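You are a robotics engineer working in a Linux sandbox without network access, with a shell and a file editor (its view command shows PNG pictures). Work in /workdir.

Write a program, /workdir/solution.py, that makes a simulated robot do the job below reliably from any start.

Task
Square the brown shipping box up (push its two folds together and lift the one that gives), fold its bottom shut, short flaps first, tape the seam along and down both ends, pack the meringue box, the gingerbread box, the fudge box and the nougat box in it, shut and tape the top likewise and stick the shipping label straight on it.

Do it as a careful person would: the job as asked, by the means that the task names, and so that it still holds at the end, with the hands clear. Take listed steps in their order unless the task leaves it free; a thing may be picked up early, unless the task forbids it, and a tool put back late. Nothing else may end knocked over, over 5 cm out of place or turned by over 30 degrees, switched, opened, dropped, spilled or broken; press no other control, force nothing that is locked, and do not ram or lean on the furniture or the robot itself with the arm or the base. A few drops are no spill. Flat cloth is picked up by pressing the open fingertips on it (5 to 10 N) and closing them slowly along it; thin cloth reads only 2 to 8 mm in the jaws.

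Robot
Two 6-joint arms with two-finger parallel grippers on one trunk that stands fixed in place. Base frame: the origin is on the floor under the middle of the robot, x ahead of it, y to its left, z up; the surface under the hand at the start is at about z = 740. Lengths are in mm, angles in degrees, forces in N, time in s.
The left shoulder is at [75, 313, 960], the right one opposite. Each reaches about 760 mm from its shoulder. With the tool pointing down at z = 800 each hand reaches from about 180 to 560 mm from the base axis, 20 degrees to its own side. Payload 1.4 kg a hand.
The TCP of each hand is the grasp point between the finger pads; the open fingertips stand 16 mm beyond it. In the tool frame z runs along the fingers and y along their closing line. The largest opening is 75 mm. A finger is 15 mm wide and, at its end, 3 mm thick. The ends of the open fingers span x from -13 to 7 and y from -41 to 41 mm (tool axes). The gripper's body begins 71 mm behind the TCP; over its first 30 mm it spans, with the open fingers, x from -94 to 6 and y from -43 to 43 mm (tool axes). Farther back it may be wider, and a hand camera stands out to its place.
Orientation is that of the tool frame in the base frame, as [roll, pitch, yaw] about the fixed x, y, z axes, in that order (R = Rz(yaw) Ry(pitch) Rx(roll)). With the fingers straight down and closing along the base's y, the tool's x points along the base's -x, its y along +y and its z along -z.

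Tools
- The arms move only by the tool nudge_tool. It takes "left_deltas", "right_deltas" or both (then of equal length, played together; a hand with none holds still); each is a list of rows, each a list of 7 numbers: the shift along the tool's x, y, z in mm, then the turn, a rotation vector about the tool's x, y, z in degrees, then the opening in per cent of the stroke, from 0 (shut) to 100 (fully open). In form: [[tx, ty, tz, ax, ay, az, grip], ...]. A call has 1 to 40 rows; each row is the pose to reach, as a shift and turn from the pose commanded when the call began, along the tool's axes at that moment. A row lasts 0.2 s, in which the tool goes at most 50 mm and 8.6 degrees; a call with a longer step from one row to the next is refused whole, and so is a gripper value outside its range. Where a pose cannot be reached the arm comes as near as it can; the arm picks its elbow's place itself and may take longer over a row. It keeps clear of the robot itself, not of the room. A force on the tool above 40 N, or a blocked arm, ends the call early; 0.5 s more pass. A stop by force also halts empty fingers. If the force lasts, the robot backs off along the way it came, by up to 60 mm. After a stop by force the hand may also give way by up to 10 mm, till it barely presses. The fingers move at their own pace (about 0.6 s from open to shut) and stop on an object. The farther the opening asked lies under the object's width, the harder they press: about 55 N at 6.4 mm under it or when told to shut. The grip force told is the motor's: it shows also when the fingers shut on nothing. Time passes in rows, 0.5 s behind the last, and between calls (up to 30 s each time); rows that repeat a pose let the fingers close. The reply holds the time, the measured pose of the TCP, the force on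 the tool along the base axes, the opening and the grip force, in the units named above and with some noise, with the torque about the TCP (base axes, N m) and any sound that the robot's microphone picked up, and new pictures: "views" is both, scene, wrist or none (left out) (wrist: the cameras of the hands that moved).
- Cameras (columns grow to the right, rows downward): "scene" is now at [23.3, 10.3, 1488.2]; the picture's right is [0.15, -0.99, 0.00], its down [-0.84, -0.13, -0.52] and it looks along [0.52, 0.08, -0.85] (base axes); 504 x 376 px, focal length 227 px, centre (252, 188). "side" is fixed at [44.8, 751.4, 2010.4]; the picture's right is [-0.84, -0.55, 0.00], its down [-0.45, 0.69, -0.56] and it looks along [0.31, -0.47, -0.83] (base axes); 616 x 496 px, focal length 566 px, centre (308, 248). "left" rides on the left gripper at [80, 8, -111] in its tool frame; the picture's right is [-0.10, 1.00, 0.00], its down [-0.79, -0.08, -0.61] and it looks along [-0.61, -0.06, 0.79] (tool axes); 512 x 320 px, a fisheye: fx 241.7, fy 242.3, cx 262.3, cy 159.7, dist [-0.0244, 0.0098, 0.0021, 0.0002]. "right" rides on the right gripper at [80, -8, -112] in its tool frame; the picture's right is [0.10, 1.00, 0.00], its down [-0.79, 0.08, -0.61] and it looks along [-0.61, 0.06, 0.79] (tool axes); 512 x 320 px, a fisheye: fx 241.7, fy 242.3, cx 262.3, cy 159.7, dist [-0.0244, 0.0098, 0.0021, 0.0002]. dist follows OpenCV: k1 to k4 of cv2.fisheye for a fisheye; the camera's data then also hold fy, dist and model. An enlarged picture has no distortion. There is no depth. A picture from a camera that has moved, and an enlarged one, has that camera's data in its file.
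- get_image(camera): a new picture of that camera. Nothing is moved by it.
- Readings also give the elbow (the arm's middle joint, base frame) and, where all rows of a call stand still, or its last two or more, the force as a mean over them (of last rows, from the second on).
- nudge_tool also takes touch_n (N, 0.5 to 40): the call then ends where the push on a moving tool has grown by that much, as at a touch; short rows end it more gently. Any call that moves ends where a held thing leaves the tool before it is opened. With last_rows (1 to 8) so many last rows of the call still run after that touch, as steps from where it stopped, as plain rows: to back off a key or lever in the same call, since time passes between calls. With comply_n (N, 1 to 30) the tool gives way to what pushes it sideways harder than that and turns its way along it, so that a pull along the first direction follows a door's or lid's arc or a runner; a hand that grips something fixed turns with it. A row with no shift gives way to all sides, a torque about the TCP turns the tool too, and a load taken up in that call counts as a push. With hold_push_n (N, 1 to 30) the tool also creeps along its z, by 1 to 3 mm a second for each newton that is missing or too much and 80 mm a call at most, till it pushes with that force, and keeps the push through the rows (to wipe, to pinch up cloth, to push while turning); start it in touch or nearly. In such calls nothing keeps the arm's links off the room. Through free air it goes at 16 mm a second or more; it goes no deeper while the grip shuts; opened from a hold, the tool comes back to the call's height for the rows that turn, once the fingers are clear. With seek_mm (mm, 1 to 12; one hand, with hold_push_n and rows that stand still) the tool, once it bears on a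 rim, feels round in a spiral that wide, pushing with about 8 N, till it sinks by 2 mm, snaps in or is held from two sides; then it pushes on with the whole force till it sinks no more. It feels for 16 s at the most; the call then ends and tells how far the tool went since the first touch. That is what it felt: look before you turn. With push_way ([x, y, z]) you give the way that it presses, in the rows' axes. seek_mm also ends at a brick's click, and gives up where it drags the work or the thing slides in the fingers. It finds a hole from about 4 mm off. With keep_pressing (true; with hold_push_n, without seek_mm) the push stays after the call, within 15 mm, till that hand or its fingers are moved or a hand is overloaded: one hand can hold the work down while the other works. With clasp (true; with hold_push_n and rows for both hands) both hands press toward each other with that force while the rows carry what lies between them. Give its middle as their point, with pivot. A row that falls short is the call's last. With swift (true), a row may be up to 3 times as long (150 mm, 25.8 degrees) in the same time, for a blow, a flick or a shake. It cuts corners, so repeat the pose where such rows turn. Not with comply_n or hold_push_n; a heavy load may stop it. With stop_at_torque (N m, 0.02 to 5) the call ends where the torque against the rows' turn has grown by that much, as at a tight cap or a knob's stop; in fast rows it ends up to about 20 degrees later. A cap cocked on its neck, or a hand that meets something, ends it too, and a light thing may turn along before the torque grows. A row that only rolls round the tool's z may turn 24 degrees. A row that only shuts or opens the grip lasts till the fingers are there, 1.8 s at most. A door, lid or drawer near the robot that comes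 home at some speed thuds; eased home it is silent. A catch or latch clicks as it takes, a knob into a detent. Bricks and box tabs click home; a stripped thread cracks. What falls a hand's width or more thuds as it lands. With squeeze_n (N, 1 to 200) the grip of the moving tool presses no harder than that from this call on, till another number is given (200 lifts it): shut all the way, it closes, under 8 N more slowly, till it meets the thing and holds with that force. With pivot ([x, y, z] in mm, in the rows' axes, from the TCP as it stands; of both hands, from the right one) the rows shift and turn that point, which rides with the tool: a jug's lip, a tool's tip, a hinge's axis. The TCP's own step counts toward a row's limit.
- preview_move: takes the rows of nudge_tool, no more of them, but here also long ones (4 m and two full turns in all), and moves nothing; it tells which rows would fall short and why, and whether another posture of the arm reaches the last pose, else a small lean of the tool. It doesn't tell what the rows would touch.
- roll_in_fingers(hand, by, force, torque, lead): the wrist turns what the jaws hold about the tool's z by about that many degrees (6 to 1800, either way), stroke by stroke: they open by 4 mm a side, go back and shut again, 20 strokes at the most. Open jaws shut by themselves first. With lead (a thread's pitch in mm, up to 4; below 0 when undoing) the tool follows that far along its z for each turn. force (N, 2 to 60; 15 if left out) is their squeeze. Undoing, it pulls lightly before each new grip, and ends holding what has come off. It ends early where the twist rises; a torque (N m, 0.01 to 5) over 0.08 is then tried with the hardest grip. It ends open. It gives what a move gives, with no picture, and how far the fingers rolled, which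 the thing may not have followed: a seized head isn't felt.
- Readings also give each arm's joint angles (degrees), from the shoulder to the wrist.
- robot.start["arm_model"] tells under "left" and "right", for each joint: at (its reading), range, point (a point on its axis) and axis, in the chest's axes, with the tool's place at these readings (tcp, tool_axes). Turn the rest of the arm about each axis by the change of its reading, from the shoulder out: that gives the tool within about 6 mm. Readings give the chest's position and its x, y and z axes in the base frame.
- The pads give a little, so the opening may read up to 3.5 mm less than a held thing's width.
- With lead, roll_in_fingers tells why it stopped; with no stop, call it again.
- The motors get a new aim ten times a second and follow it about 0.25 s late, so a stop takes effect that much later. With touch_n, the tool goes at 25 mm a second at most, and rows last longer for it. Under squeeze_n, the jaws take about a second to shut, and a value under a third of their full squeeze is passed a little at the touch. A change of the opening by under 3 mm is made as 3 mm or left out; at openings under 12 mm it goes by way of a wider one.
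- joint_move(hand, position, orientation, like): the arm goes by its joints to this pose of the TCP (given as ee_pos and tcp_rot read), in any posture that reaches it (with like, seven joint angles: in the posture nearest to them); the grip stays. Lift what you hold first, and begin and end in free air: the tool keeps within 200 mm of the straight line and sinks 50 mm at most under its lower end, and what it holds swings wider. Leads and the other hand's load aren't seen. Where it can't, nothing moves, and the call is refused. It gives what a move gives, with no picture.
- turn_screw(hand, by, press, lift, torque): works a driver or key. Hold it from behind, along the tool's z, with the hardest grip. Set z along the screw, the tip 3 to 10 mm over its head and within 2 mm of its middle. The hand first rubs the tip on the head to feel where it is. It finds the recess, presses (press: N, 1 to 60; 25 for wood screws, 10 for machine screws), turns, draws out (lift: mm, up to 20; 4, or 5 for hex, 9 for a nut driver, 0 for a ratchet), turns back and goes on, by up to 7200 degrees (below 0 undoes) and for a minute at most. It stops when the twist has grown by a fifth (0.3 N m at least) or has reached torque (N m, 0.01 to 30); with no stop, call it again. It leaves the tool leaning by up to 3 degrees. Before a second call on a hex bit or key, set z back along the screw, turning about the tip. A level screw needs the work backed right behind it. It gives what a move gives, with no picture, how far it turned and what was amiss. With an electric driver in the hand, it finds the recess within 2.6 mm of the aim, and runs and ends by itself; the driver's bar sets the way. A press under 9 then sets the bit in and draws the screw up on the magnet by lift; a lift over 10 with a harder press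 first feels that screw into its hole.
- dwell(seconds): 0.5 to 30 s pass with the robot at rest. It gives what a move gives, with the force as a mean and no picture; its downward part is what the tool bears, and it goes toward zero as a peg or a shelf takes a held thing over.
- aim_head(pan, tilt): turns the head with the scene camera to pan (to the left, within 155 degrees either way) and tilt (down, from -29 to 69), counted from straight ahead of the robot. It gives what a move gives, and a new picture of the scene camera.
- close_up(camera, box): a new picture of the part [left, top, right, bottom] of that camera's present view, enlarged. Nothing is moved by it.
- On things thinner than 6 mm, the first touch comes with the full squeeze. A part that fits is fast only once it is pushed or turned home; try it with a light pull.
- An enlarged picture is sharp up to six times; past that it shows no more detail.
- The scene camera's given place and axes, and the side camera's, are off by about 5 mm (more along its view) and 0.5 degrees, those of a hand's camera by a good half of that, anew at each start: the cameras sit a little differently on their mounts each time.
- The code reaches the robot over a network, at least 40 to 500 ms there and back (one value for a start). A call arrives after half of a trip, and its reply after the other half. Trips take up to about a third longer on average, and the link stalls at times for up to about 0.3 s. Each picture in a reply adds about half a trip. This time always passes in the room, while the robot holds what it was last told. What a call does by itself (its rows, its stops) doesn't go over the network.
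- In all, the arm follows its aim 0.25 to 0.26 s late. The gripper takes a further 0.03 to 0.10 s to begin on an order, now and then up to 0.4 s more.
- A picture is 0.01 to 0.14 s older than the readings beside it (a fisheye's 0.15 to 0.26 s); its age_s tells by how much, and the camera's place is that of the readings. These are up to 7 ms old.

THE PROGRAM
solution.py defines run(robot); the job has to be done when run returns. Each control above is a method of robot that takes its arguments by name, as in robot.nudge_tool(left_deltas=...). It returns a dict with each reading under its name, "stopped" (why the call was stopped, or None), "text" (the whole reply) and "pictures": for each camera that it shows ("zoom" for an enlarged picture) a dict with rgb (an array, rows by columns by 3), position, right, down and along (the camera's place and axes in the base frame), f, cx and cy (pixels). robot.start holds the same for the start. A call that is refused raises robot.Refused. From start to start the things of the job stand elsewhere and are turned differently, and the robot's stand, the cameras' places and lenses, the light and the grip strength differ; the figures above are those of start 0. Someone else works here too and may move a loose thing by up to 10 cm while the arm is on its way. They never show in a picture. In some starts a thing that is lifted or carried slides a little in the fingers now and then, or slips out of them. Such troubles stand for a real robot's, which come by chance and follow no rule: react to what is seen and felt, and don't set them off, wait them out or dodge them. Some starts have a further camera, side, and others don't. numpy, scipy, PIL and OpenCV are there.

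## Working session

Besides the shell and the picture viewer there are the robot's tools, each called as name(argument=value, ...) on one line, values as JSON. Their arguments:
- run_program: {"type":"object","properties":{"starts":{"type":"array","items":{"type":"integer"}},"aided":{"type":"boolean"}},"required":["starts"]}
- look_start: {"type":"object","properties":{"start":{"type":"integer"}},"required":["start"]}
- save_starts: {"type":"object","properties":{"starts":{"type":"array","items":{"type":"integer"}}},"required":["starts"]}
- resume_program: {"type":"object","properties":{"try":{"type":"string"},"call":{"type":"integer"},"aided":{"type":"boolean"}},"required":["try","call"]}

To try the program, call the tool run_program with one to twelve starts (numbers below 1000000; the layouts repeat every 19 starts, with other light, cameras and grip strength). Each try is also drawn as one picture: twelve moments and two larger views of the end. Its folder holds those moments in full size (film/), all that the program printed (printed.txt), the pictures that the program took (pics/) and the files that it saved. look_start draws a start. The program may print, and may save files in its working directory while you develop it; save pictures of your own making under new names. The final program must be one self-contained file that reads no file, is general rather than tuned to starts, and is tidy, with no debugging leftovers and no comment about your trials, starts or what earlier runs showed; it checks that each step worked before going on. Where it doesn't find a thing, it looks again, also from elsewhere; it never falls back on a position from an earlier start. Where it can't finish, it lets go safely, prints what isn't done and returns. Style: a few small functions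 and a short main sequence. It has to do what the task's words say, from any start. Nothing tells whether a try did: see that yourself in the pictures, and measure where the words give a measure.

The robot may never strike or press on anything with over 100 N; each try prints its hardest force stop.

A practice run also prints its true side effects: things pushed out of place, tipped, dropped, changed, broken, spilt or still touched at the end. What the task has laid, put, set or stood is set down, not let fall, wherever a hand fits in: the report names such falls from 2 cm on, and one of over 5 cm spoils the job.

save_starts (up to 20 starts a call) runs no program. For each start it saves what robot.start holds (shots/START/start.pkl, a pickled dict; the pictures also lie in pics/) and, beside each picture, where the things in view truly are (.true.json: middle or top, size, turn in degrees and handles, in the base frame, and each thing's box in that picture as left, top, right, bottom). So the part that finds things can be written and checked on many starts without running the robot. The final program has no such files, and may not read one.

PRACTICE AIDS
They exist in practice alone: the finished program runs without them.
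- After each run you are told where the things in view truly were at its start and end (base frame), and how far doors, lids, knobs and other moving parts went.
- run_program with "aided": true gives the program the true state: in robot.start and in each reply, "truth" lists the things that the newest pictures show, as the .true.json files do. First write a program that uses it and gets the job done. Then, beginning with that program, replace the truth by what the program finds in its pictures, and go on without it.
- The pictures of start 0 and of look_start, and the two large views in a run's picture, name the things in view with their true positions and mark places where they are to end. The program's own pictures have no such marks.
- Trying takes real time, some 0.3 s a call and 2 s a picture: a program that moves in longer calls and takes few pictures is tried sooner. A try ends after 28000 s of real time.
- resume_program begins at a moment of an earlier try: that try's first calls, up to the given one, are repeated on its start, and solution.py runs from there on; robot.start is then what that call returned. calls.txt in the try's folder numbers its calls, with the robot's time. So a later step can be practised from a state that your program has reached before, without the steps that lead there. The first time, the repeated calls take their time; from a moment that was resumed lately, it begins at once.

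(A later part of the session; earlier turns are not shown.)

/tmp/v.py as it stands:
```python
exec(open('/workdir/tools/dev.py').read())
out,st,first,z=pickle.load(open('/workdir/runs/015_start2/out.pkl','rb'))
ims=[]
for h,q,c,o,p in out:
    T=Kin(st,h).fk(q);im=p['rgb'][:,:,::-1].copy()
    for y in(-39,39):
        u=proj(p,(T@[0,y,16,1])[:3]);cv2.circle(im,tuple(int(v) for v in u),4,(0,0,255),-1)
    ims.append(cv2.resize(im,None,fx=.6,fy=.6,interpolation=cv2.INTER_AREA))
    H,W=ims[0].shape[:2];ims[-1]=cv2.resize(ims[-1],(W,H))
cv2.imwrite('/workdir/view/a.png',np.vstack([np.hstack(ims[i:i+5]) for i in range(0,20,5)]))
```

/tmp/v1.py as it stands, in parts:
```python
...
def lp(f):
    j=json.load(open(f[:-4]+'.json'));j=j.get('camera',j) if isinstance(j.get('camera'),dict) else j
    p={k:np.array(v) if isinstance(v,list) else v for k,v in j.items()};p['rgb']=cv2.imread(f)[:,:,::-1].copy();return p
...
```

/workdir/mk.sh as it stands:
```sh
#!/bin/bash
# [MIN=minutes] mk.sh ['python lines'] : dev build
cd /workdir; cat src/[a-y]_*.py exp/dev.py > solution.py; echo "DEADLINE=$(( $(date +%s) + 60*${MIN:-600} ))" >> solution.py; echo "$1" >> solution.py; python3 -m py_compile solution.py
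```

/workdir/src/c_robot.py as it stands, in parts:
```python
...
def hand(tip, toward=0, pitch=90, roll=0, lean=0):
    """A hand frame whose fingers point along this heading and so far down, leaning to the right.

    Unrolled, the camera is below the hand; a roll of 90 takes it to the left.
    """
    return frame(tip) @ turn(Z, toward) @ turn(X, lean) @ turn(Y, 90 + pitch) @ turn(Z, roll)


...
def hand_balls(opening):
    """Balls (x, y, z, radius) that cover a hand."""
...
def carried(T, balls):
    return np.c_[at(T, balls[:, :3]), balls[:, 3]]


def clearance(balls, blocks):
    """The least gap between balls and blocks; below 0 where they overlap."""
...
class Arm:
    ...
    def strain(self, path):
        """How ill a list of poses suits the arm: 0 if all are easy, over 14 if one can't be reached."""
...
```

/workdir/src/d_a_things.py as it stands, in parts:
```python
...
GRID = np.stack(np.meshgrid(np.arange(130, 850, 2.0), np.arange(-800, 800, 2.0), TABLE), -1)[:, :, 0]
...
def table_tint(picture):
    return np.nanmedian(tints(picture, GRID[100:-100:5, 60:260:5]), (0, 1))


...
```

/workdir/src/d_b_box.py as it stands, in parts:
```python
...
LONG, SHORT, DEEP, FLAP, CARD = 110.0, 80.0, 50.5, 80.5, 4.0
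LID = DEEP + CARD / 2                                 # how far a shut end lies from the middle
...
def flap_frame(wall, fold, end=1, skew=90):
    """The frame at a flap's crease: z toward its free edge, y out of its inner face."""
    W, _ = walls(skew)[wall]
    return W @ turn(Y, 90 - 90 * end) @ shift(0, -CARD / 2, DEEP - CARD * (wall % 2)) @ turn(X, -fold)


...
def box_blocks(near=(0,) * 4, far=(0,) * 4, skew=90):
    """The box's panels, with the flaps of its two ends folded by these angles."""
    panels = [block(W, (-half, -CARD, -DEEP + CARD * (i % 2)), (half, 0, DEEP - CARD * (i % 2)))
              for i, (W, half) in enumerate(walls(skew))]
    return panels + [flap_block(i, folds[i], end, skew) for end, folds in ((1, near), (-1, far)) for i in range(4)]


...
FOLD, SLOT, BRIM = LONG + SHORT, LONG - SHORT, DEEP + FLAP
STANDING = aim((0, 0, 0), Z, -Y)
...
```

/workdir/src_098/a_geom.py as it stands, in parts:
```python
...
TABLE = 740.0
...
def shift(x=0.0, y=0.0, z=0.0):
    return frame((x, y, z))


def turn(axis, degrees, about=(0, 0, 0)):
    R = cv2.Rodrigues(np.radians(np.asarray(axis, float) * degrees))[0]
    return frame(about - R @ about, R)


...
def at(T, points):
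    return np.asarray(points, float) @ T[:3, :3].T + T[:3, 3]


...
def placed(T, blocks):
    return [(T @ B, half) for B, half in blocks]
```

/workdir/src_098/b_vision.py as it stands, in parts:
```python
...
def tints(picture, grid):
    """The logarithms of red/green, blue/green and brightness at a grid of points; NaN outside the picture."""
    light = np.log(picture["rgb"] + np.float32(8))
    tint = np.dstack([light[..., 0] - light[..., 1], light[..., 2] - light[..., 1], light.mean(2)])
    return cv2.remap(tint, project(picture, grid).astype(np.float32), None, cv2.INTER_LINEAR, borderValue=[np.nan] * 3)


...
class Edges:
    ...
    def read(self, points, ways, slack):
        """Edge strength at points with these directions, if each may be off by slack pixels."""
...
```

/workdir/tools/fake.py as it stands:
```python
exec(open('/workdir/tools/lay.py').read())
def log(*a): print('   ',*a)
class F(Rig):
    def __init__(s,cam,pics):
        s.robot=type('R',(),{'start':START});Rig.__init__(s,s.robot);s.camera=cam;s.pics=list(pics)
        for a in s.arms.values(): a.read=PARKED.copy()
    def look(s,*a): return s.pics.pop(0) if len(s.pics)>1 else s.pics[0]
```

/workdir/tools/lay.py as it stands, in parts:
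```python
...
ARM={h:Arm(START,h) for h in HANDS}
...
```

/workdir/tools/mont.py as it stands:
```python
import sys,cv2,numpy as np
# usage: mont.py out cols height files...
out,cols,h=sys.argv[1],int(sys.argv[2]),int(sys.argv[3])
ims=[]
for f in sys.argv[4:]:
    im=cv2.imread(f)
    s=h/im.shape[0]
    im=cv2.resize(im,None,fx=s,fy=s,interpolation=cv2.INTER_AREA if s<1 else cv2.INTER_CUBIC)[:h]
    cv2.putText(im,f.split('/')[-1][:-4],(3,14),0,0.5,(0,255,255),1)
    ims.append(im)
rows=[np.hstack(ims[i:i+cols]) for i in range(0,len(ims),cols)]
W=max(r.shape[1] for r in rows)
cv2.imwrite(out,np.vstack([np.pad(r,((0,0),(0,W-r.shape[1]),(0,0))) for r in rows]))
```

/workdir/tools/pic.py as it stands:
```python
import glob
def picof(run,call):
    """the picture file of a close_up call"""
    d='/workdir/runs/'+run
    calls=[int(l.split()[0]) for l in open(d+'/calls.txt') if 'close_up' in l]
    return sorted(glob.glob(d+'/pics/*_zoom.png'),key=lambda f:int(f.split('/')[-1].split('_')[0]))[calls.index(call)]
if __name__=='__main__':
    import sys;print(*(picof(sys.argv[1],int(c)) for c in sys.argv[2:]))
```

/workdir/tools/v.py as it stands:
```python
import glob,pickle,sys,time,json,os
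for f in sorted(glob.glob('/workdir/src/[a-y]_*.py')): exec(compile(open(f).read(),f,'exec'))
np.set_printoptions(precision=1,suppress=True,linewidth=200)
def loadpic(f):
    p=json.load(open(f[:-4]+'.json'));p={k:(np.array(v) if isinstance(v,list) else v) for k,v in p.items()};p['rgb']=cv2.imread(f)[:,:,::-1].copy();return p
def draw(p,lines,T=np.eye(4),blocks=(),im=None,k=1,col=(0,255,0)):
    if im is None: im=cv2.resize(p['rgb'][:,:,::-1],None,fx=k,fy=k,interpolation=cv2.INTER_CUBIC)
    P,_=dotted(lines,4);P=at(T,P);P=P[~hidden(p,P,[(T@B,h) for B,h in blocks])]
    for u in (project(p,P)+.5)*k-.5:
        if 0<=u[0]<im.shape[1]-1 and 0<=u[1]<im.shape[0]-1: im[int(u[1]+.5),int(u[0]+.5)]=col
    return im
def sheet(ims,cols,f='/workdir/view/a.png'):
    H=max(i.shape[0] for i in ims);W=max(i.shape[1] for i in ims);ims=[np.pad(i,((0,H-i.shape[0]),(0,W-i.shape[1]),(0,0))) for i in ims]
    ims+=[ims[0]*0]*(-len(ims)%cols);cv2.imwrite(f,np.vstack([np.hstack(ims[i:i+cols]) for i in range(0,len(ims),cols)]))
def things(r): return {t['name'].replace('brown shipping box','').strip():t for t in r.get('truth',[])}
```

View /workdir/view/a.png

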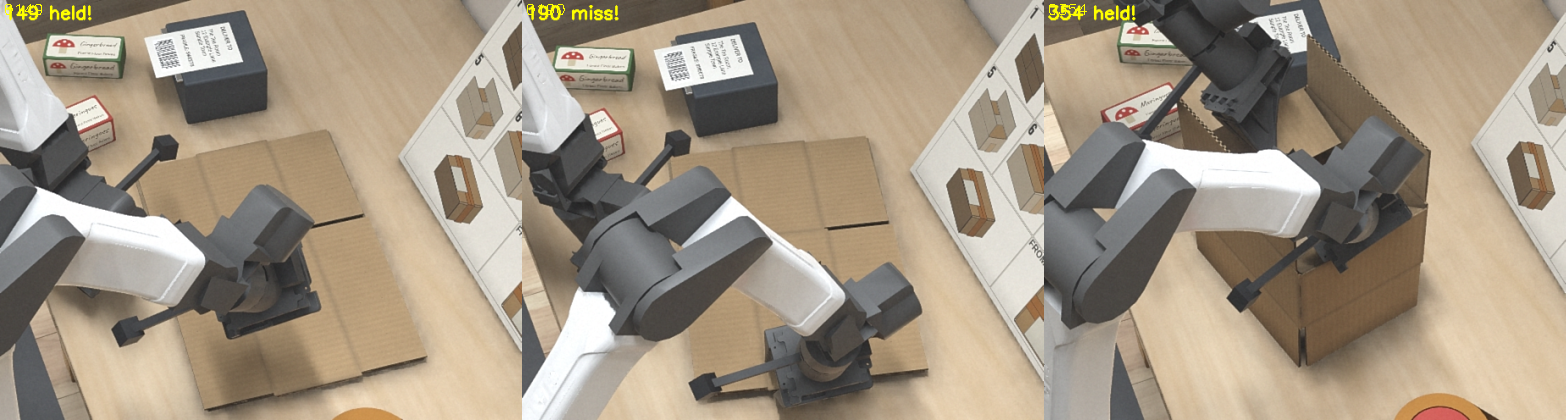

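```bash
cd /workdir; sed -n 338,350p runs/111_start25/log.txt | cut -c1-200; echo ...;  sed -n 398,452p runs/111_start25/log.txt | cut -c1-200; grep -n -B12 -A2 "left its track" runs/111_start36/log.txt | cut -c1-170 | head -48; cat /tmp/v1.py | head -40
```

```text
[45.  12.  56.2  0.  11. ] [49.1  1.   8.4] trim [-1.4 -5.8 -0. ] 14 1 L [ 361.1 -392.9  153.2] [-1. -0. -4.] [-4. -5.  1.]
[57.  12.  53.9  0.  11. ] [56.3  2.3  9.2] trim [-1.8 -5.7 -0. ] 14 1 L [ 361.1 -392.9  153.2] [-2. -0. -4.] [-4. -5.  2.]
[69. 12. 52.  0. 11.] [69.1  2.8  8.9] trim [-1.8 -5.7 -0. ] 15 1 L [ 361.1 -392.9  153.2] [-1. -1. -3.] [-3. -5.  0.]
[81. 12. 50.  0. 11.] [79.9  2.8  9.1] trim [-1.8 -5.7 -0. ] 16 1 L [ 361.1 -392.9  153.2] [-0. -0. -3.] [-4. -5.  0.]
[93.  12.  48.1  0.  11. ] [91.8  2.2  8.1] trim [-1.8 -5.7 -0. ] 16 1 L [ 361.4 -393.4  154. ] [-1.  1. -4.] [-2.  1.  7.]
bear {'left': array([ 0.7,  4.5, -7.9])}
[105.  12.  47.   0.  11.] [104.1   2.2   8. ] trim [-1.8 -5.7 -0. ] 17 1 L [ 15.4 -64.6  -6.1] [-4. -1. 16.] [-3. -0.  6.]
STOP stopped in row 4 (right hand): the arm was blocked; the commanded pose is now the measured one [] [(array([ 67. , -12.8, 157.1, -55. ,  90.5, -49.5]), array([ 1.9, -3.1, -2.4, -9. ,  1.3, -4.4]),
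MISS tape stopped in row 4 (right hand): the arm was blocked; the commanded pose is now the measured one
== None withdraw call 1163 t=2172 22:27 cpu 129
   gun [ 220.3   50.2 1043.4] [345.2  -2.9 855.8] box [441.2 -39.9 792.5] [{'centre': [288.0, 32.0, 992.0], 'yaw': -22.0, 'tilt': 89, 'handles': [[215.0, 62.0, 1045.0]]}]
#1164 miss! | bbf=90 btf=90 bw=91 ftf=90 ltf=90 rbf=90 rtf=90 rw=89 | in [443.0, -34.0, 748.0] 157.0 | tips [452.1  23.8 843.1] [ 253.8   46.4 1009.8] | F [-1  0  2] [0 2 0]
  #1173 heard: snap
...
[105.  12.  47.   0.  11.] [105.4   0.4   9.8] trim [-2.5 -5.4  0. ] 18 1 L [ 16.4 -62.1  -5.3] [-4. -0. 16.] [-3. -1.  6.]
[106.  13.  47.   0.   0.] [108.3   1.5  15. ] trim [ 1.1  1.3 -0. ] 18 1 L [ 16.5 -61.8  -5.7] [-4. -1. 15.] [-3. -3. -5.]
[140.  16.  47.] [140.9  -2.8  20.2] trim [0. 0. 0.] 18 1 L [ 21.7 -60.8  -9.5] [-5. -0. 21.] [ 0. -4. -8.]
[138. -15.  47.] [137.6  -0.2 -13.8] trim [0. 0. 0.] 18 1 L [ 21.3 -60.8  -9.5] [-5. -0. 22.] [-0. -6. -7.]
[126. -15.  47.  -2.   0.] [123.3   2.2 -16.5] trim [-0.  -0.3 -0.1] 18 1 L [ 21.3 -60.8  -9.5] [-5. -0. 22.] [ 4. -7. -8.]
[126. -15.  47.  -4.   0.] [122.5   2.  -16.1] trim [-0.  -0.7 -0.3] 18 1 L [ 21.3 -60.8  -9.5] [-5. -2. 22.] [ 3. -6. -7.]
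[126. -15.  47.  -6.   0.] [121.4   2.9 -16.5] trim [-0.  -1.3 -0.6] 19 1 L [ 21.8 -60.8 -10. ] [-4. -1. 22.] [ 6. -5. -6.]
[126. -15.  47.  -9.   0.] [119.8   3.1 -15.4] trim [-0.  -2.1 -1.1] 19 1 L [ 21.8 -60.8 -10. ] [-4. -0. 21.] [ 7. -7. -9.]
[131.5 -27.   47.   -9.    0. ] [120.4   0.2 -23.2] trim [-0.  -2.1 -1.1] 20 1 L [ 21.8 -60.6  -9.9] [-4. -1. 21.] [ 3. -2.  1.]
[131.5 -40.   47.   -9.    0. ] [120.7   0.6 -38.4] trim [-0.  -2.9 -1.9] 21 1 L [ 21.8 -60.6  -9.9] [-3. -1. 22.] [ 3. -2.  4.]
[131.5 -53.   47.   -9.    0. ] [120.8   6.6 -57.2] trim [-0.  -3.4 -2.3] 22 2 L [ 21.8 -60.6  -9.9] [-4. -1. 21.] [ 3. -2.  1.]
UNREACH 1  0 [ 73.3  14.2 162.5 -87.5  96.9 -49.3]
UNREACH 2  0 [ 73.3  15.1 162.6 -88.5  96.9 -49.3]
UNREACH 3  0 [ 73.3  16.  162.6 -89.4  96.9 -49.3]
[131.5 -66.   47.   -9.    0. ] [121.2  13.7 -77.2] trim [-0.  -4.3 -2.7] 23 2 L [ 21.8 -60.6  -9.9] [-5. -1. 21.] [5. 0. 3.]
   gun [203.7  65.2 952.4] [325.4  -3.4 767.8] box [442.  -39.3 792.5] [{'centre': [269.0, 46.0, 899.0], 'yaw': -27.0, 'tilt': 85, 'handles': [[198.0, 80.0, 953.0]]}]
#1276 down! | bbf=90 btf=90 bw=91 ftf=90 ltf=90 rbf=90 rtf=90 rw=89 | in [444.0, -34.0, 748.0] 156.0 | tips [446.2  25.  835.1] [237.6  57.9 918.2] | F [ 5 -1 21] [-5  2  3]
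[131.5 -66.   53.   -6.    0. ] [123.4  -2.4 -60.6] trim [-0.  -4.4 -4.1] 23 2 L [ 21.2 -60.6  -9.1] [-5. -1. 22.] [ 6. -1. -5.]
[131.5 -66.   59.   -6.    0. ] [126.8  -9.6 -53.1] trim [-0.  -2.9 -5.3] 23 2 L [ 21.2 -60.3  -9. ] [-4. -1. 21.] [ 7.  0. -5.]
  #1285 heard: snap
search (90, 90, 90, 90) [441.4 -39.4 792.5] 66.5 0.49 0.87 (90, 90, 90, 90):1.49 (44, 88, 52, 88):1.33
flaps (90, 90, 90, 90) [441.6 -39.5 792.5] 66.4 0.49
tape [50. 50. 50. 47. 50. 49. 46. 47. 51. 50. 49. 47. 49. 48. 47. 46. 46. 45. 46. 46. 45. 33. 30. 32.]
== 17 put_gun call 1290 t=2384 22:31 cpu 135
see gun right [-0.6  3.2 -0.2] [ 0.  -0.2  0.4] 0.78
see gun right [-0.7  3.8 -0.4] [0.  0.6 3.1] 0.79
MISS put_gun something is in the way of the left hand
== None withdraw call 1305 t=2412 22:32 cpu 135
   gun [ 330.1    1.3 1130.1] [ 559.     3.3 1095.7] box [441.6 -39.5 792.5] [{'centre': [419.0, 8.0, 1146.0], 'yaw': 1.0, 'tilt': 90, 'handles': [[325.0, 7.0, 1130.0]]}]
#1306 miss! | btf=90 bw=91 ftf=90 ltf=90 lw=89 rbf=90 rtf=90 rw=89 | in [444.0, -34.0, 748.0] 156.0 | tips [ 322.4   54.7 1125.2] [ 379.2   10.3 1130.1] | F [-4  3 -4] [-4 -2 -6]
UNREACH 1  0 [  2.7 -22.2 151.4 -89.8   6.2 -41.2]
UNREACH 2  0 [  2.3 -20.3 151.2 -96.5   6.  -36.3]
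UNREACH 3  0 [   1.9  -18.2  150.9 -103.5    5.9  -31.2]
MISS withdraw an arm can't get there
   gun [ 330.4    1.4 1131.5] [ 559.3    3.5 1096.6] box [441.6 -39.5 792.5] [{'centre': [419.0, 9.0, 1147.0], 'yaw': 1.0, 'tilt': 90, 'handles': [[325.0, 7.0, 1130.0]]}]
#1310 miss! | btf=90 bw=91 ftf=90 ltf=90 lw=89 rbf=90 rtf=90 rw=89 | in [444.0, -34.0, 748.0] 156.0 | tips [ 324.2   66.8 1171.1] [ 379.5   10.5 1131.3] | F [ 0 -3  4] [-4 -2 -6]
MISS withdraw an arm can't get there
   gun [ 330.6    1.5 1132.2] [ 559.5    3.6 1097.6] box [441.6 -39.5 792.5] [{'centre': [419.0, 9.0, 1148.0], 'yaw': 1.0, 'tilt': 90, 'handles': [[325.0, 7.0, 1131.0]]}]
#1314 miss! | btf=90 bw=91 ftf=90 ltf=90 lw=89 rbf=90 rtf=90 rw=89 | in [444.0, -34.0, 748.0] 156.0 | tips [ 318.6   86.8 1213.2] [ 379.7   10.5 1132.1] | F [-2 -2  0] [-5 -4 -6]
STOP None ['left hand out of reach, approached as far as the arm can: row 1 (row 1: joint 4 at its end (1 is at the shoulder); short by 34.0 mm and 6.0 degrees)'] [(array([  8.8, -25.8, 146.8, -83.7, 
MISS withdraw an arm can't get there
   gun [ 330.7    1.6 1132.9] [ 559.6    3.7 1098.3] box [441.6 -39.5 792.5] [{'centre': [419.0, 9.0, 1148.0], 'yaw': 1.0, 'tilt': 90, 'handles': [[326.0, 8.0, 1132.0]]}]
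#1318 miss! | btf=90 bw=91 ftf=90 ltf=90 lw=89 rbf=90 rtf=90 rw=89 | in [444.0, -34.0, 748.0] 156.0 | tips [ 315.4   89.3 1217.9] [ 379.8   10.6 1132.8] | F [-2 -2 -1] [-4 -3 -7]
MISS withdraw an arm can't get there
GAVE UP
see gun right [-0.5  0.8 -1. ] [-0.   0.4  1. ] 0.78
see gun right [ 1.9 -1.5  0.3] [-0.  -0.4  2.4] 0.78
see gun left [ 0.4 -2.  -0. ] [ 0.   0.6 -1.3] 0.78
see gun right [-3.3 -0.4  0.2] [ 0.  -0.3 -1.7] 0.76
found tape gun [ 406.8 -408.8  769. ] 17.5 0.65
== 18 take_label call 1382 t=2523 22:33 cpu 137
found shipping label [534.3 174.6 815. ] -15.3 0.78
easiest 1  0.8
confirm shipping label [ 0.2 -0.4] 0.97 [ 0.3 -0.4] 0.98
#1401 pinch! 0.2 | bbf=90 btf=90 bw=91 ftf=90 ltf=90 rbf=90 rtf=90 rw=89 | in [444.0, -34.0, 748.0] 156.0 | tips [494.8 186.5 826.2] [ 261.8 -480.3  999.5] | F [-1 -1  0] [ 1  0 -3]
157-[-15.   12.   70.8   0.   11. ] [-6.5  3.2 13.7] trim [-0.7 -3.  -0. ] 9 0 L [ 349.2 -370.2   74.4] [-3. -5.  3.] [-7. -5.  3.]
158-[-3.  12.  67.9  0.  11. ] [ 4.4  3.1 13.2] trim [-1.4 -4.1 -0. ] 10 0 L [ 349.3 -370.2   74.4] [-3. -5.  3.] [-6. -4.  3.]
159-[ 9. 12. 65.  0. 11.] [16.3  3.7 13.2] trim [-2.1 -5.1 -0. ] 10 0 L [ 349.3 -370.2   74.4] [-3. -4.  2.] [-6. -5.  3.]
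160-[21. 12. 62.  0. 11.] [29.   3.6 14.1] trim [-2.5 -5.5 -0. ] 11 0 L [ 349.3 -370.2   74.4] [-3. -5.  2.] [-5. -5.  2.]
161-[33.  12.  59.1  0.  11. ] [44.   4.7 14. ] trim [-2.7 -5.4 -0. ] 11 0 L [ 349.5 -369.8   74.4] [-3. -5.  2.] [-5. -5.  2.]
162-[45.  12.  56.2  0.  11. ] [55.9  7.7 13.9] trim [-2.9 -5.2 -0. ] 11 0 L [ 349.5 -369.8   74.4] [-3. -4.  3.] [-4. -4.  2.]
163-[57.  12.  53.9  0.  11. ] [70.1  7.7 14.1] trim [-3.  -5.2 -0. ] 12 0 L [ 349.5 -369.8   74.4] [-2. -6.  3.] [-5. -6.  2.]
164-[69. 12. 52.  0. 11.] [80.5  9.5 14.9] trim [-3.2 -5.1 -0. ] 13 0 L [ 349.5 -369.8   74.4] [-4. -4.  2.] [-3. -6.  3.]
165-[81. 12. 50.  0. 11.] [94.5 10.2 14.7] trim [-3.2 -5.1 -0. ] 13 0 L [ 349.5 -369.8   74.4] [-2. -4.  2.] [-4. -6.  3.]
166-[93.  12.  48.1  0.  11. ] [106.6  10.8  14.4] trim [-3.3 -5.  -0. ] 14 0 L [ 350.  -369.6   74. ] [-2. -4.  2.] [-2. -5.  2.]
167-bear {'left': array([-0.1,  1.6, -4.1])}
168-[105.  12.  47.   0.  11.] [129.4  31.6 -17.9] trim [-3.3 -5.  -0. ] 14 0 L [ 14.9 -61.   -1.2] [-6. -1. 16.] [-3.  0. -0.]
169:MISS tape the roller has left its track
170-== None withdraw call 498 t=932 22:01 cpu 65
171-   gun [ 223.5   80.1 1110.7] [311.9  18.9 905.6] box [443.5  -1.7 871. ] [{'centre': [281.0, 45.0, 1044.0], 'yaw': -32.0, 'tilt': 83, 'handles': [[219.0, 80.0, 1108.
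--
211-[-3.  12.  67.9  0.  11. ] [ 5.3  4.2 12.4] trim [-1.6 -4.5 -0. ] 10 0 L [ 351.3 -364.3   74.3] [-2. -4.  4.] [-6. -5.  2.]
212-[ 9. 12. 65.  0. 11.] [16.9  2.7 12.9] trim [-2.3 -5.6 -0. ] 10 0 L [ 351.7 -364.5   74.3] [-3. -5.  2.] [-6. -6.  1.]
213-[21. 12. 62.  0. 11.] [29.   3.9 12.9] trim [-2.5 -5.5 -0. ] 10 0 L [ 351.7 -364.5   74.3] [-4. -5.  3.] [-6. -6.  1.]
214-[33.  12.  59.1  0.  11. ] [42.6  5.7 12.7] trim [-2.7 -5.4 -0. ] 10 0 L [ 351.6 -364.1   73.9] [-4. -4.  3.] [-4. -6.  1.]
215-[45.  12.  56.2  0.  11. ] [56.6  8.  12.9] trim [-2.9 -5.3 -0. ] 10 0 L [ 351.6 -364.1   73.9] [-3. -4.  3.] [-5. -5.  3.]
216-[57.  12.  53.9  0.  11. ] [70.1  9.3 12.9] trim [-3.  -5.2 -0. ] 10 0 L [ 351.8 -363.7   73.9] [-3. -3.  3.] [-4. -6.  3.]
217-[69. 12. 52.  0. 11.] [80.5 10.3 13.5] trim [-3.1 -5.1 -0. ] 10 0 L [ 351.8 -363.7   73.9] [-4. -4.  3.] [-3. -6.  2.]
218-[81. 12. 50.  0. 11.] [93.8 11.3 13.1] trim [-3.1 -5.1 -0. ] 10 0 L [ 351.8 -363.6   74.3] [-3. -5.  2.] [-3. -7.  2.]
219-  #576 heard: snap
220-[93.  12.  48.1  0.  11. ] [108.4  11.3  13.5] trim [-3.2 -5.1 -0. ] 10 1 L [ 352.  -363.2   73.9] [-2. -4.  0.] [-3. -7.  2.]
221-bear {'left': array([-0.9,  3.8, -3.4])}
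222-[105.  12.  47.   0.  11.] [128.4  28.  -12.7] trim [-3.3 -5.  -0. ] 11 1 L [ 16.9 -63.7  -0.7] [-7. -0. 15.] [-2.  0. -0.]
223:MISS tape the roller has left its track
224-== None withdraw call 587 t=1079 22:05 cpu 70
225-   gun [ 226.1   87.3 1114.4] [317.1  25.4 910.8] box [446.3   1.5 871. ] [{'centre': [283.0, 52.0, 1052.0], 'yaw': -32.0, 'tilt': 83, 'handles': [[220.0, 87.0, 1115.
exec(open('/workdir/tools/fake.py').read());exec(open('/workdir/tools/pic.py').read().split("if __name__")[0])
import json
def lp(f):
    j=json.load(open(f[:-4]+'.json'));j=j.get('camera',j) if isinstance(j.get('camera'),dict) else j
    p={k:np.array(v) if isinstance(v,list) else v for k,v in j.items()};p['rgb']=cv2.imread(f)[:,:,::-1].copy();return p
cam=lp('/workdir/runs/111_start19/pics/004_scene.png');p=lp(picof('111_start19',438));print(p.keys())
g=F(cam,[p]);c=card_map(g,p);print(floor(cam))
cv2.imwrite('/workdir/view/a.png',np.hstack([p['rgb'][:,:,::-1],cv2.resize(np.uint8(127+127*np.dstack([c]*3)),p['rgb'].shape[1::-1])]))
```

```bash
cd /workdir; ./mk.sh; cat tools/fake.py | head -30; cat > /tmp/v2.py <<'E'
exec(open('/tmp/v1.py').read().split("cam=lp")[0])
import glob
for f in sorted(glob.glob('/workdir/runs/111_start*/pics/004_scene.png')):
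    p=lp(f)
    like = (np.abs(tints(p, GRID[100:-100:5, :110]) - table_tint(p)) < (0.06, 0.06, 0.25)).all(2).mean(0)
    print(f.split('/')[3][9:].ljust(3),' '.join('%2d'%(99*l) for l in like[::4]))
print('   ',' '.join('%2d'%(x/10) for x in GRID[0,:110:4,0]))
E
python3 /tmp/v2.py; python3 tools/mont.py view/a.png 3 376 runs/111_start19/pics/004_scene.png runs/111_start1/pics/004_scene.png runs/111_start25/pics/004_scene.png
```

```text
exec(open('/workdir/tools/lay.py').read())
def log(*a): print('   ',*a)
class F(Rig):
    def __init__(s,cam,pics):
        s.robot=type('R',(),{'start':START});Rig.__init__(s,s.robot);s.camera=cam;s.pics=list(pics)
        for a in s.arms.values(): a.read=PARKED.copy()
    def look(s,*a): return s.pics.pop(0) if len(s.pics)>1 else s.pics[0]
1    0  0  0  1  4  4  5 33 34 32 33 29 28 28 25 24 23 23 23 14 55 80 90 90 87 81 80 66
11   0  0  0  0  1  4  4 34 36 36 33 34 32 19 28 98 95 93 94 89 86 79 57 51 50 48 50 49
12   0  0  0  0  3  7  9 10 30 42 40 44 40 37 26 65 96 94 96 94 94 87 86 84 80 77 73 67
15   0  0  0  0  0  2  3  4 27 32 30 31 28 28 18 93 99 99 99 99 96 88 83 69 69 67 67 66
16   0  0  0  0  1  2  2 10  9 62 70 69 70 68 61 61 61 60 59 54 50 44 39 38 42 52 58 59
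18   0  0  0  0  1  6 10 14 26 99 99 99 99 99 95 78 75 65 61 61 59 59 57 47 46 45 55 46
19   0  0  0  0  0  0  0  0  1 28 30 29 26 24 26 23 20 20 18 17 18 18 61 80 80 72 61 53
25   0  0  0  0  1  1  7 14 32 89 83 80 79 70 68 61 56 59 59 62 59 61 60 61 66 66 58 52
27   0  0  0  0  0  2  4  5 55 53 51 51 47 42 43 42 43 39 32 30 51 80 68 73 61 52 47 44
29   0  0  0  1  8 13 14 51 56 50 49 50 51 53 56 55 58 61 60 53 52 52 51 48 47 49 50 52
3    0  0  0  0  0  4  1  2 21 68 92 94 94 94 86 83 82 78 67 71 74 71 66 62 59 64 61 58
36   0  0  0  0  0  0  6  9 66 62 59 57 57 57 55 54 49 50 49 44 42 70 89 93 89 88 80 80
    13 13 14 15 16 17 17 18 19 20 21 21 22 23 24 25 25 26 27 28 29 29 30 31 32 33 33 34
```

View /workdir/view/a.png

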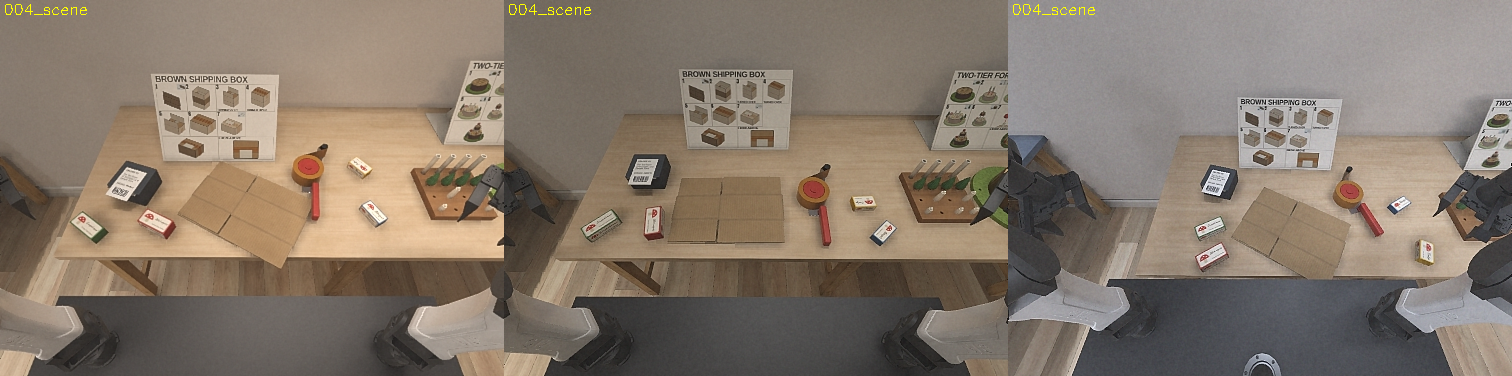

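```bash
cd /workdir; cat > /tmp/v2.py <<'E'
exec(open('/tmp/v1.py').read().split("cam=lp")[0])
import glob
for f in sorted(glob.glob('/workdir/runs/111_start*/pics/004_scene.png'))+sorted(glob.glob('/workdir/runs/09[0-8]_start*/pics/004_scene.png')):
    p=lp(f)
    light = tints(p, GRID[150:-150:5, :106])[...,2]
    step=np.nanmedian(light[:,6:]-light[:,:-6],0)
    print(f.split('/')[3].ljust(12),' '.join('%2d'%min(99*l,99) for l in step[20::3]), GRID[0,np.flatnonzero(step>0.07).max()+3,0])
print(' '*12,' '.join('%2d'%(x/10) for x in GRID[0,23:103:3,0]))
E
python3 /tmp/v2.py
```

```text
111_start1    6  7 -2  0 -1  0  0 -1  0  0 -1 -1  0  0 -1 -1  0 -6 56 70 19 -2 -1 -1 -2 -2 -3 296.0
111_start11   0 17 16 -2  0  0  0  0  0 -7 -1 53 42 -4  0  0 -2 -3 -2 -5 -3  1  0  0  0  0  0 250.0
111_start12   0  1 30 10 -3  0  0 -1 -1  0 -3 -15 48 52 -7  0  1  1  0  0  0  0  0  0 -1 -1 -1 256.0
111_start15  -1 11 22  8 -1  0 -1  0  0  0 -10 24 51 17 -2  0  0 -1  0  0 -2 -1  1  0  1  0  0 254.0
111_start16   0 -4 -8 49 69 -1 -1  0  0  0  1  0  0  0  0  0  0  0  1  0  1  0 -1 -1 -1  0 -1 204.0
111_start18  -1 17  7 41 56  0 -1  0  0 -2 -1 -3 -3  1  1  0  0  0  0  0  0  0  0  0  0 -3  0 204.0
111_start19   0  0  0  1  1 -1  0  0  0 -1 -1  0  0 -1  0  0  0  0 -1  6 12 60 45 -3  0  0  0 310.0
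111_start25  -2 11 14 37 37 -3  0  0  0  0  0  1  0  1  0  1  1  0  0 -1  0  0 -1 -2  0  1  0 202.0
111_start27   0  6 24 18 -2 -1  0 -1 -1 -1 -1  0  0  0  0  0  0  0  0  4 37 30 -3 -1  0  0  0 304.0
111_start29  -3 51 44 -3  0  1  1  1  0  0  0  1  1  0  0  0  0  0  0  0  1  0  0  0  1  0  0 190.0
111_start3   -1  0 -4  4 66 59 -4  0  0  0  0  1  0  0  0  0  0 -1  0  0  0  0  0 -1 -1  0  0 208.0
111_start36  -1  3 33 14 -3 -1 -1  0 -1 -1 -1 -1 -1  0  0  0  0  0  0  9 42 32  0 -1  0  0  0 304.0
090_start10  -1 22 40 11  0  0  1  1  1  0  0  1  0  1  1  0  1  0  0  0  0  0  0  0  0  0  0 194.0
090_start2   -4 13  0 53 59 -4 -2 -2 -1 -1 -1 -2 -1  0  0  1  0  0  0  0  1  0  0  0  0  0  0 202.0
090_start7    0 29 25 -2 -1 -1 -1  0  0 -3 -8 42 43  1  0  1  1  0  0  0  0  0  0  0  0  0  0 252.0
091_start10  -2 32 45  4 -1  0  1  0  1  0  1  1  0  1  1  0  1  0  0  0  0  0  0  0  0  0  0 192.0
091_start15  -1 11 22  8 -1  0 -1  0  0  0 -10 24 51 17 -2  0  0 -1  0  0 -2 -1  1  0  1  0  0 254.0
092_start1    5  8 -2 -1 -1  0  0  0  0  0 -1 -1  0  0 -1 -1  0 -7 53 72 18 -2 -1 -1 -2 -3 -3 296.0
092_start15   0 12 22  5 -2 -1  0  0  0  0 -9 23 51 19 -3  0  0 -1  0  0 -2  0  2  0  0  0  0 254.0
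092_start2   -3  9 -9 53 69 -3 -2 -1 -1 -1 -1 -1 -2 -1  0  2  0  0  0  0  0  1  0  0  0  0  0 202.0
092_start4    0 30  6 19 43 -2  0  0 -1 -3 -3 -2  0  2  0  0  1  1  0  1  1  0  0  0  0 -2  0 200.0
093_start10  -2 21 40 14 -1  1  1  1  1  0  0  0  0  1  1  0  1  0  0  0  0  0  0  0  0  0  0 194.0
093_start15  -1 11 22  8 -1  0 -1  0  0  0 -10 24 51 17 -2  0  0 -1  0  0 -2 -1  1  0  1  0  0 254.0
094_start15  -1 11 22  6 -2 -1 -1  0  0  0 -10 20 53 19 -2  0  0 -2  0  0 -2  0  1  0  1  0  0 254.0
094_start7    0 29 25 -2 -1 -1 -1  0  0 -3 -8 42 43  1  0  1  1  0  0  0  0  0  0  0  0  0  0 252.0
096_start0   -10 -9 -1  0  0 -1  0  0 -1 -1  0  0  0  0  0  0  0  4 35 76 39 -4  0  1  0 -1  0 296.0
096_start10  -2 21 40 14 -1  1  1  1  1  0  0  0  0  1  1  0  1  0  0  0  0  0  0  0  0  0  0 194.0
096_start6   -1 14 20 27 37  3  0  0  0  0  0  1  0  0  0  0  1  1  0  0  0  1  0 -1 -1  0  0 204.0
096_start7    0 29 24 -1 -1 -1 -1  0  0  0 -10 43 43 -2  0  2  1  0  0  0  0  0  0  0  0  0  0 252.0
096_start8    0 -1 -4 -2  0  0  0  0 -1  0  0 -1  0  0  0  0  0  0 -1 64 66 -3 -2  0  0  0  0 300.0
097_start0   -10 -10 -1  0  0 -1  0  0  0 -1  0  0  0  0 -1  0  0  4 34 77 43 -4  0  1  0 -1  0 296.0
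097_start10  -2 21 40 14 -1  1  1  1  1  0  0  0  0  1  1  0  1  0  0  0  0  0  0  0  0  0  0 194.0
097_start15  -1 11 22  8 -1  0 -1  0  0  0 -10 24 51 17 -2  0  0 -1  0  0 -2 -1  1  0  1  0  0 254.0
097_start2   -4 13  0 53 59 -4 -2 -2 -1 -1 -1 -2 -1  0  0  1  0  0  0  0  1  0  0  0  0  0  0 202.0
097_start20   0  0  0  3  0 -1  0  0  0  0  0 -1 -1  0  0  0 -1  0  0 -5 28 74 40 -4  0  0 -3 310.0
097_start39   0  0 15 13  0 -1 -1  0  0 -1  0 -1 -1  0  0  0 -1  0 -1 -2 34 55 25 -1  0 -1 -3 308.0
097_start4    0 27 15 19 34 -1  0  0 -1 -3 -3 -3  0  3  0  0  1  1  1  1  1  0  0  0  0 -2  0 202.0
097_start6   -1 14 20 27 37  3  0  0  0  0  0  1  0  0  0  0  1  1  0  0  0  1  0 -1 -1  0  0 204.0
097_start7    0 29 25 -2 -1 -1 -1  0  0 -3 -8 42 43  1  0  1  1  0  0  0  0  0  0  0  0  0  0 252.0
097_start8    0 -1 -4 -2  0  0  0  0 -1  0  0 -1  0  0  0  0  0  0 -1 64 66 -3 -2  0  0  0  0 300.0
098_start0   -10 -10 -1  0  0 -1  0  0  0 -1  0  0  0  0 -1  0  0  4 34 77 43 -4  0  1  0 -1  0 296.0
098_start10  -2 21 40 14 -1  1  1  1  1  0  0  0  0  1  1  0  1  0  0  0  0  0  0  0  0  0  0 194.0
098_start13   2  5 32 56  0 -2 -1  0  0  0  0  0  0  0  0  0  0  0  0 -1  1  2  0  0  0  0  0 198.0
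098_start2   -4 13 17 53 45 -5 -2 -2 -1 -1 -2 -1 -2  0  0  1  0  0  0  0  1  0  0  1  0  0  0 202.0
098_start4    0 28 15 19 34 -1  0  0 -1 -3 -3 -2  0  3  0  0  1  1  1  1  1  0  0  0  0 -2  0 202.0
098_start5   14 16 42 47 -2  0  0  0  0  1  0  0  0  0  0  0  0  0  0 -1  0  0  0  0  0  0  0 196.0
098_start6   -1 14 20 27 37  3  0  0  0  0  0  1  0  0  0  0  1  1  0  0  0  1  0 -1 -1  0  0 204.0
098_start7    0 29 25 -2 -1 -1 -1  0  0 -3 -8 42 43  1  0  1  1  0  0  0  0  0  0  0  0  0  0 252.0
098_start8    0  0 -4 -2  0  0  0  0  0  0  0 -1 -1  0  0  0  0  0 -1 66 67 -4 -2  0  0  0  0 300.0
098_start9    0  6 12  0 -1 -1  0  0  0 -1 -5 22 54  6 -1  0  0  0  0  0  0  0  0  0  0  0  0 252.0
             17 18 18 19 20 20 21 21 22 23 23 24 24 25 26 26 27 27 28 29 29 30 30 31 32 32 33
```

```bash
cd /workdir; cat tools/lay.py | head -40; cat tools/dry.py; cat > /tmp/s7.py <<'E'
exec(open('/workdir/tools/lay.py').read())
stalk=np.array([(x,0,-150+x/10,7) for x in range(0,90,5)])
balls=np.vstack([hand_balls(0)[[1,2,3,4,5,6,7,8,9,10,12,13,14,15,16,17,18,19,20,21,22,25]],stalk])
seat=shift(405,-5,TABLE+BRIM)@turn(Z,15)
for side,wall,sg in (('left',3,-1),('right',1,1)):
  for r in (58,52):
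   for pitch in (55,60,67,73):
    for lean in (26,30,34):
     for dx in (-8,8):
      out=[];st=0
      for a in (0,45,75,90,105,120,136):
        T=seat@hand(at(STANDING@flap_frame(wall,a),(0,-CARD,r))+dx*X,0,pitch,lean=lean*sg)
        B=placed(seat@STANDING,box_blocks())
        out.append(clearance(carried(T,balls),[B[4],B[6]]))
        for h in (0,LID-BRIM): st=max(st,ARM[side].strain(shift(z=h)@T))
      if min(out)>4 or (r==58 and lean==26 and dx==-8): print(side,r,pitch,lean,dx,np.round(out),'wall',round(clearance(carried(T,balls),[B[wall]])),'strain',round(st))
E
python3 /tmp/s7.py
```

```text
exec(open('/workdir/tools/v.py').read())
def log(*a): pass
FL={0:(466,5,-29),1:(478,100,0),2:(366,55,7),3:(444,-25,11),4:(378,-50,0),5:(374,-71,28),6:(359,-114,-29),7:(514,104,-13),8:(426,-157,13),9:(438,53,-34),10:(271,66,8),11:(428,50,0),12:(447,-40,16),13:(347,32,-1),14:(466,-9,17),15:(428,50,0),16:(486,-31,-4),17:(469,-58,16),18:(378,50,0)}
def truth(n):
    T={}
    for f in glob.glob(f'/workdir/shots/{n}/pics/*.true.json'):
        d=json.load(open(f))
        for t in (d if isinstance(d,list) else d['things']): T[t['name']]=t
    return T
START=pickle.load(open('/workdir/shots/1/start.pkl','rb'))
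ARM={h:Arm(START,h) for h in HANDS}
def bench(n): return shift(*FL[n][:2],TABLE)@turn(Z,FL[n][2])
exec(open('/workdir/tools/lay.py').read())
import collections,inspect,os
GUNS={6:(389,-410,18),7:(387,-248,20),8:(486,-410,-6),9:(413,-232,-4),12:(420,-330,0),17:(505,-290,0)}
for n in range(114,124):
    s,r,z,w,q=pickle.load(open(f'/workdir/runs/085_start{n}/out.pkl','rb'))
    if n%19 in GUNS:
        G=locate(Edges(z[2]),SHAPES[GUN].lines,spot(z[2],SHAPES[GUN])[0][0],(8,8,0,0,0,8),SHAPES[GUN].solids)[0];GUNS[n%19]=(*G[:2,3],heading(G[:3,0]))
EASEL=670
def layout(n):
    T=truth(n);L={}
    for k in SWEETS: L[k]=shift(*T[k]['centre'][:2],TABLE)@turn(Z,T[k]['yaw'])
    L[LABEL]=shift(*T[LABEL]['centre'])@turn(Z,T[LABEL]['yaw']+90)
    g=GUNS.get(n) or (*T['red tape gun']['handles'][0][:2],T['red tape gun']['yaw'])
    L[GUN]=shift(*g[:2],TABLE+29)@turn(Z,g[2]);return L
def dev(*a): pass
def unreach(*a): pass
def check(*a): pass
def confirm(rig,name,*a): return rig.places[name]
def find(rig,name): return rig.places[name]
def find_lying(rig,skews):
    if skews==SKEWS: return rig.places[BOX],(90 if rig.erected else 3)
    if skews[0]==55: rig.erected=True
    return rig.places[BOX],skews[0]
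def search(rig,shapes): return (OPEN if OPEN in shapes else 96),rig.places[BOX],None
def find_box(rig,lower,*ups):
    upper=ups[0] if len(ups)!=2 or ups[0]==SHUT else ups[1] if ups[1] in(HALF,CREASED) else ups[0]
    S=rig.places[BOX]@shift(z=TABLE+(LID if lower==SHUT else BRIM)-rig.places[BOX][2,3])
    return rig.remember(BOX,S,None,[box_room(upper)]),upper
def see_gun(rig,side): return rig.pose(side)@inv(rig.arms[side].grasp)
def tape_gaps(rig,*a):
    rig.tg=getattr(rig,'tg',0)+(rig.step[1:5]=='turn');return 20*(rig.step[1:5]=='turn' and rig.tg>1)
def label_shows(rig,g,s): return g,0.7
class Dry(Rig):
    def __init__(s,n):
        s.robot=type('R',(),{'start':START});Rig.__init__(s,s.robot);s.erected=False;s.worst={};s.step='';s.notes=[]
        for a in s.arms.values(): a.read=a.goal=a.told=PARKED.copy()
        for k,T in layout(n).items(): s.remember(k,T,SHAPES[k])
        s.remember(BOX,bench(n),lying(3))
    def rest(s,*a): pass
    def take_up(s): pass
    def settle(s,*a): pass
    def bear(s,p,f): s.move(p);return dict.fromkeys(p,np.eye(4))
    def touch(s,p): s.move(p);return dict.fromkeys(p,1)
    def grip(s,o,squeeze=0):
        for h,v in o.items(): s.arms[h].grip=v/.75
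    def bad(s,k,v,lim):
        if v<lim:
            f=[f for f in inspect.stack(0) if 'src/' in f.filename and 'c_robot' not in f.filename][0]
            key=(s.step,k)
            if v<s.worst.get(key,(99,))[0]: s.worst[key]=(v,f'{f.function}:{f.lineno}')
    def play(s,commands,**o):
        for i in range(len(next(iter(commands.values())))):
            for h in commands: s.arms[h].read=QS[h].pop(0)
            B={h:a.balls(a.read) for h,a in s.arms.items()}
            for h in commands:
                a=s.arms[h];b=B[h]
                for k,bl in s.rooms.items():
                    if k not in(BOX,a.thing,s.target) or 0: s.bad(h[0]+'-'+k[:3],clearance(b,bl),6)
                s.bad(h[0]+'-easel',clearance(b,[block(shift(EASEL,0,TABLE)@turn(Y,30),(0,-450,0),(300,450,300))]),0)
                s.bad(h[0]+'-trunk',a.leeway(a.read),5)
                s.bad(h[0]+'-limit',np.minimum(a.read-a.limits[0],a.limits[1]-a.read).min(),2)
                s.bad(h[0]+'-table',(b[:,2]-b[:,3])[:len(b)-len(a.held)].min()-TABLE,-16)
            l,r=(B[h][:len(B[h])-len(s.arms[h].held)] for h in HANDS)
            s.bad('arms',(np.linalg.norm(l[:,None,:3]-r[:,:3],axis=2)-l[:,3:]-r[:,3]).min(),10)
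        for h in commands: s.arms[h].told=commands[h][-1]
QS={h:[] for h in HANDS};RIG=[None]
_cmd,_solve=Arm.command,Arm.solve
def command(a,q):
    QS['left' if a is RIG[0].arms['left'] else 'right'].append(q);return _cmd(a,q)
Arm.command=command
def unreach(side,miss,*q):
    RIG[0].bad('reach',-miss,-1)
def log(*a):
    if not isinstance(a[0],str): return
    if a[0] in('room','terms') and len(RIG[0].notes)<4: RIG[0].notes.append(' '.join(map(str,a[1:])))
    if a[0]=='easiest' and a[-1]>float(os.environ.get('E',12)): RIG[0].notes.append('%s %s %.0f'%(RIG[0].step,*a[2:]))
def dry(n,steps):
    g=RIG[0]=Dry(n)
    for i,(name,step,*a) in enumerate(STEPS):
        if i<3 or i>max(steps): continue
        g.step='%d%s'%(i,step.__name__[:6]);g.target={pack:a and a[0],take_label:LABEL,tape:GUN,put_gun:GUN}.get(step)
        if i in steps: step(g,*a)
        else:
            if step==square_up: g.remember(BOX,g.places[BOX]@shift(y=-146),lying(90))
            elif step==pack: g.rooms.pop(a[0])
            elif step!=put_gun: g.remember(BOX,station(g,*(TAPING if step in(fold_long,tape,turn_over) else FOLDING),BRIM if i<9 else LID),None,[box_room()])
    return g
if __name__=='__main__' and len(sys.argv)>1:
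    for n in eval(sys.argv[1]):
        g=dry(n,eval(sys.argv[2]) if len(sys.argv)>2 else range(30))
        print(n,'; '.join(f'{s} {k} {v:.0f} {w}' for (s,k),(v,w) in g.worst.items()),g.notes or '',flush=True)Traceback (most recent call last):
  File "/tmp/s7.py", line 3, in <module>
    balls=np.vstack([hand_balls(0)[[1,2,3,4,5,6,7,8,9,10,12,13,14,15,16,17,18,19,20,21,22,25]],stalk])
                     ~~~~~~~~~~~~~^^^^^^^^^^^^^^^^^^^^^^^^^^^^^^^^^^^^^^^^^^^^^^^^^^^^^^^^^^^^
IndexError: index 25 is out of bounds for axis 0 with size 24
```

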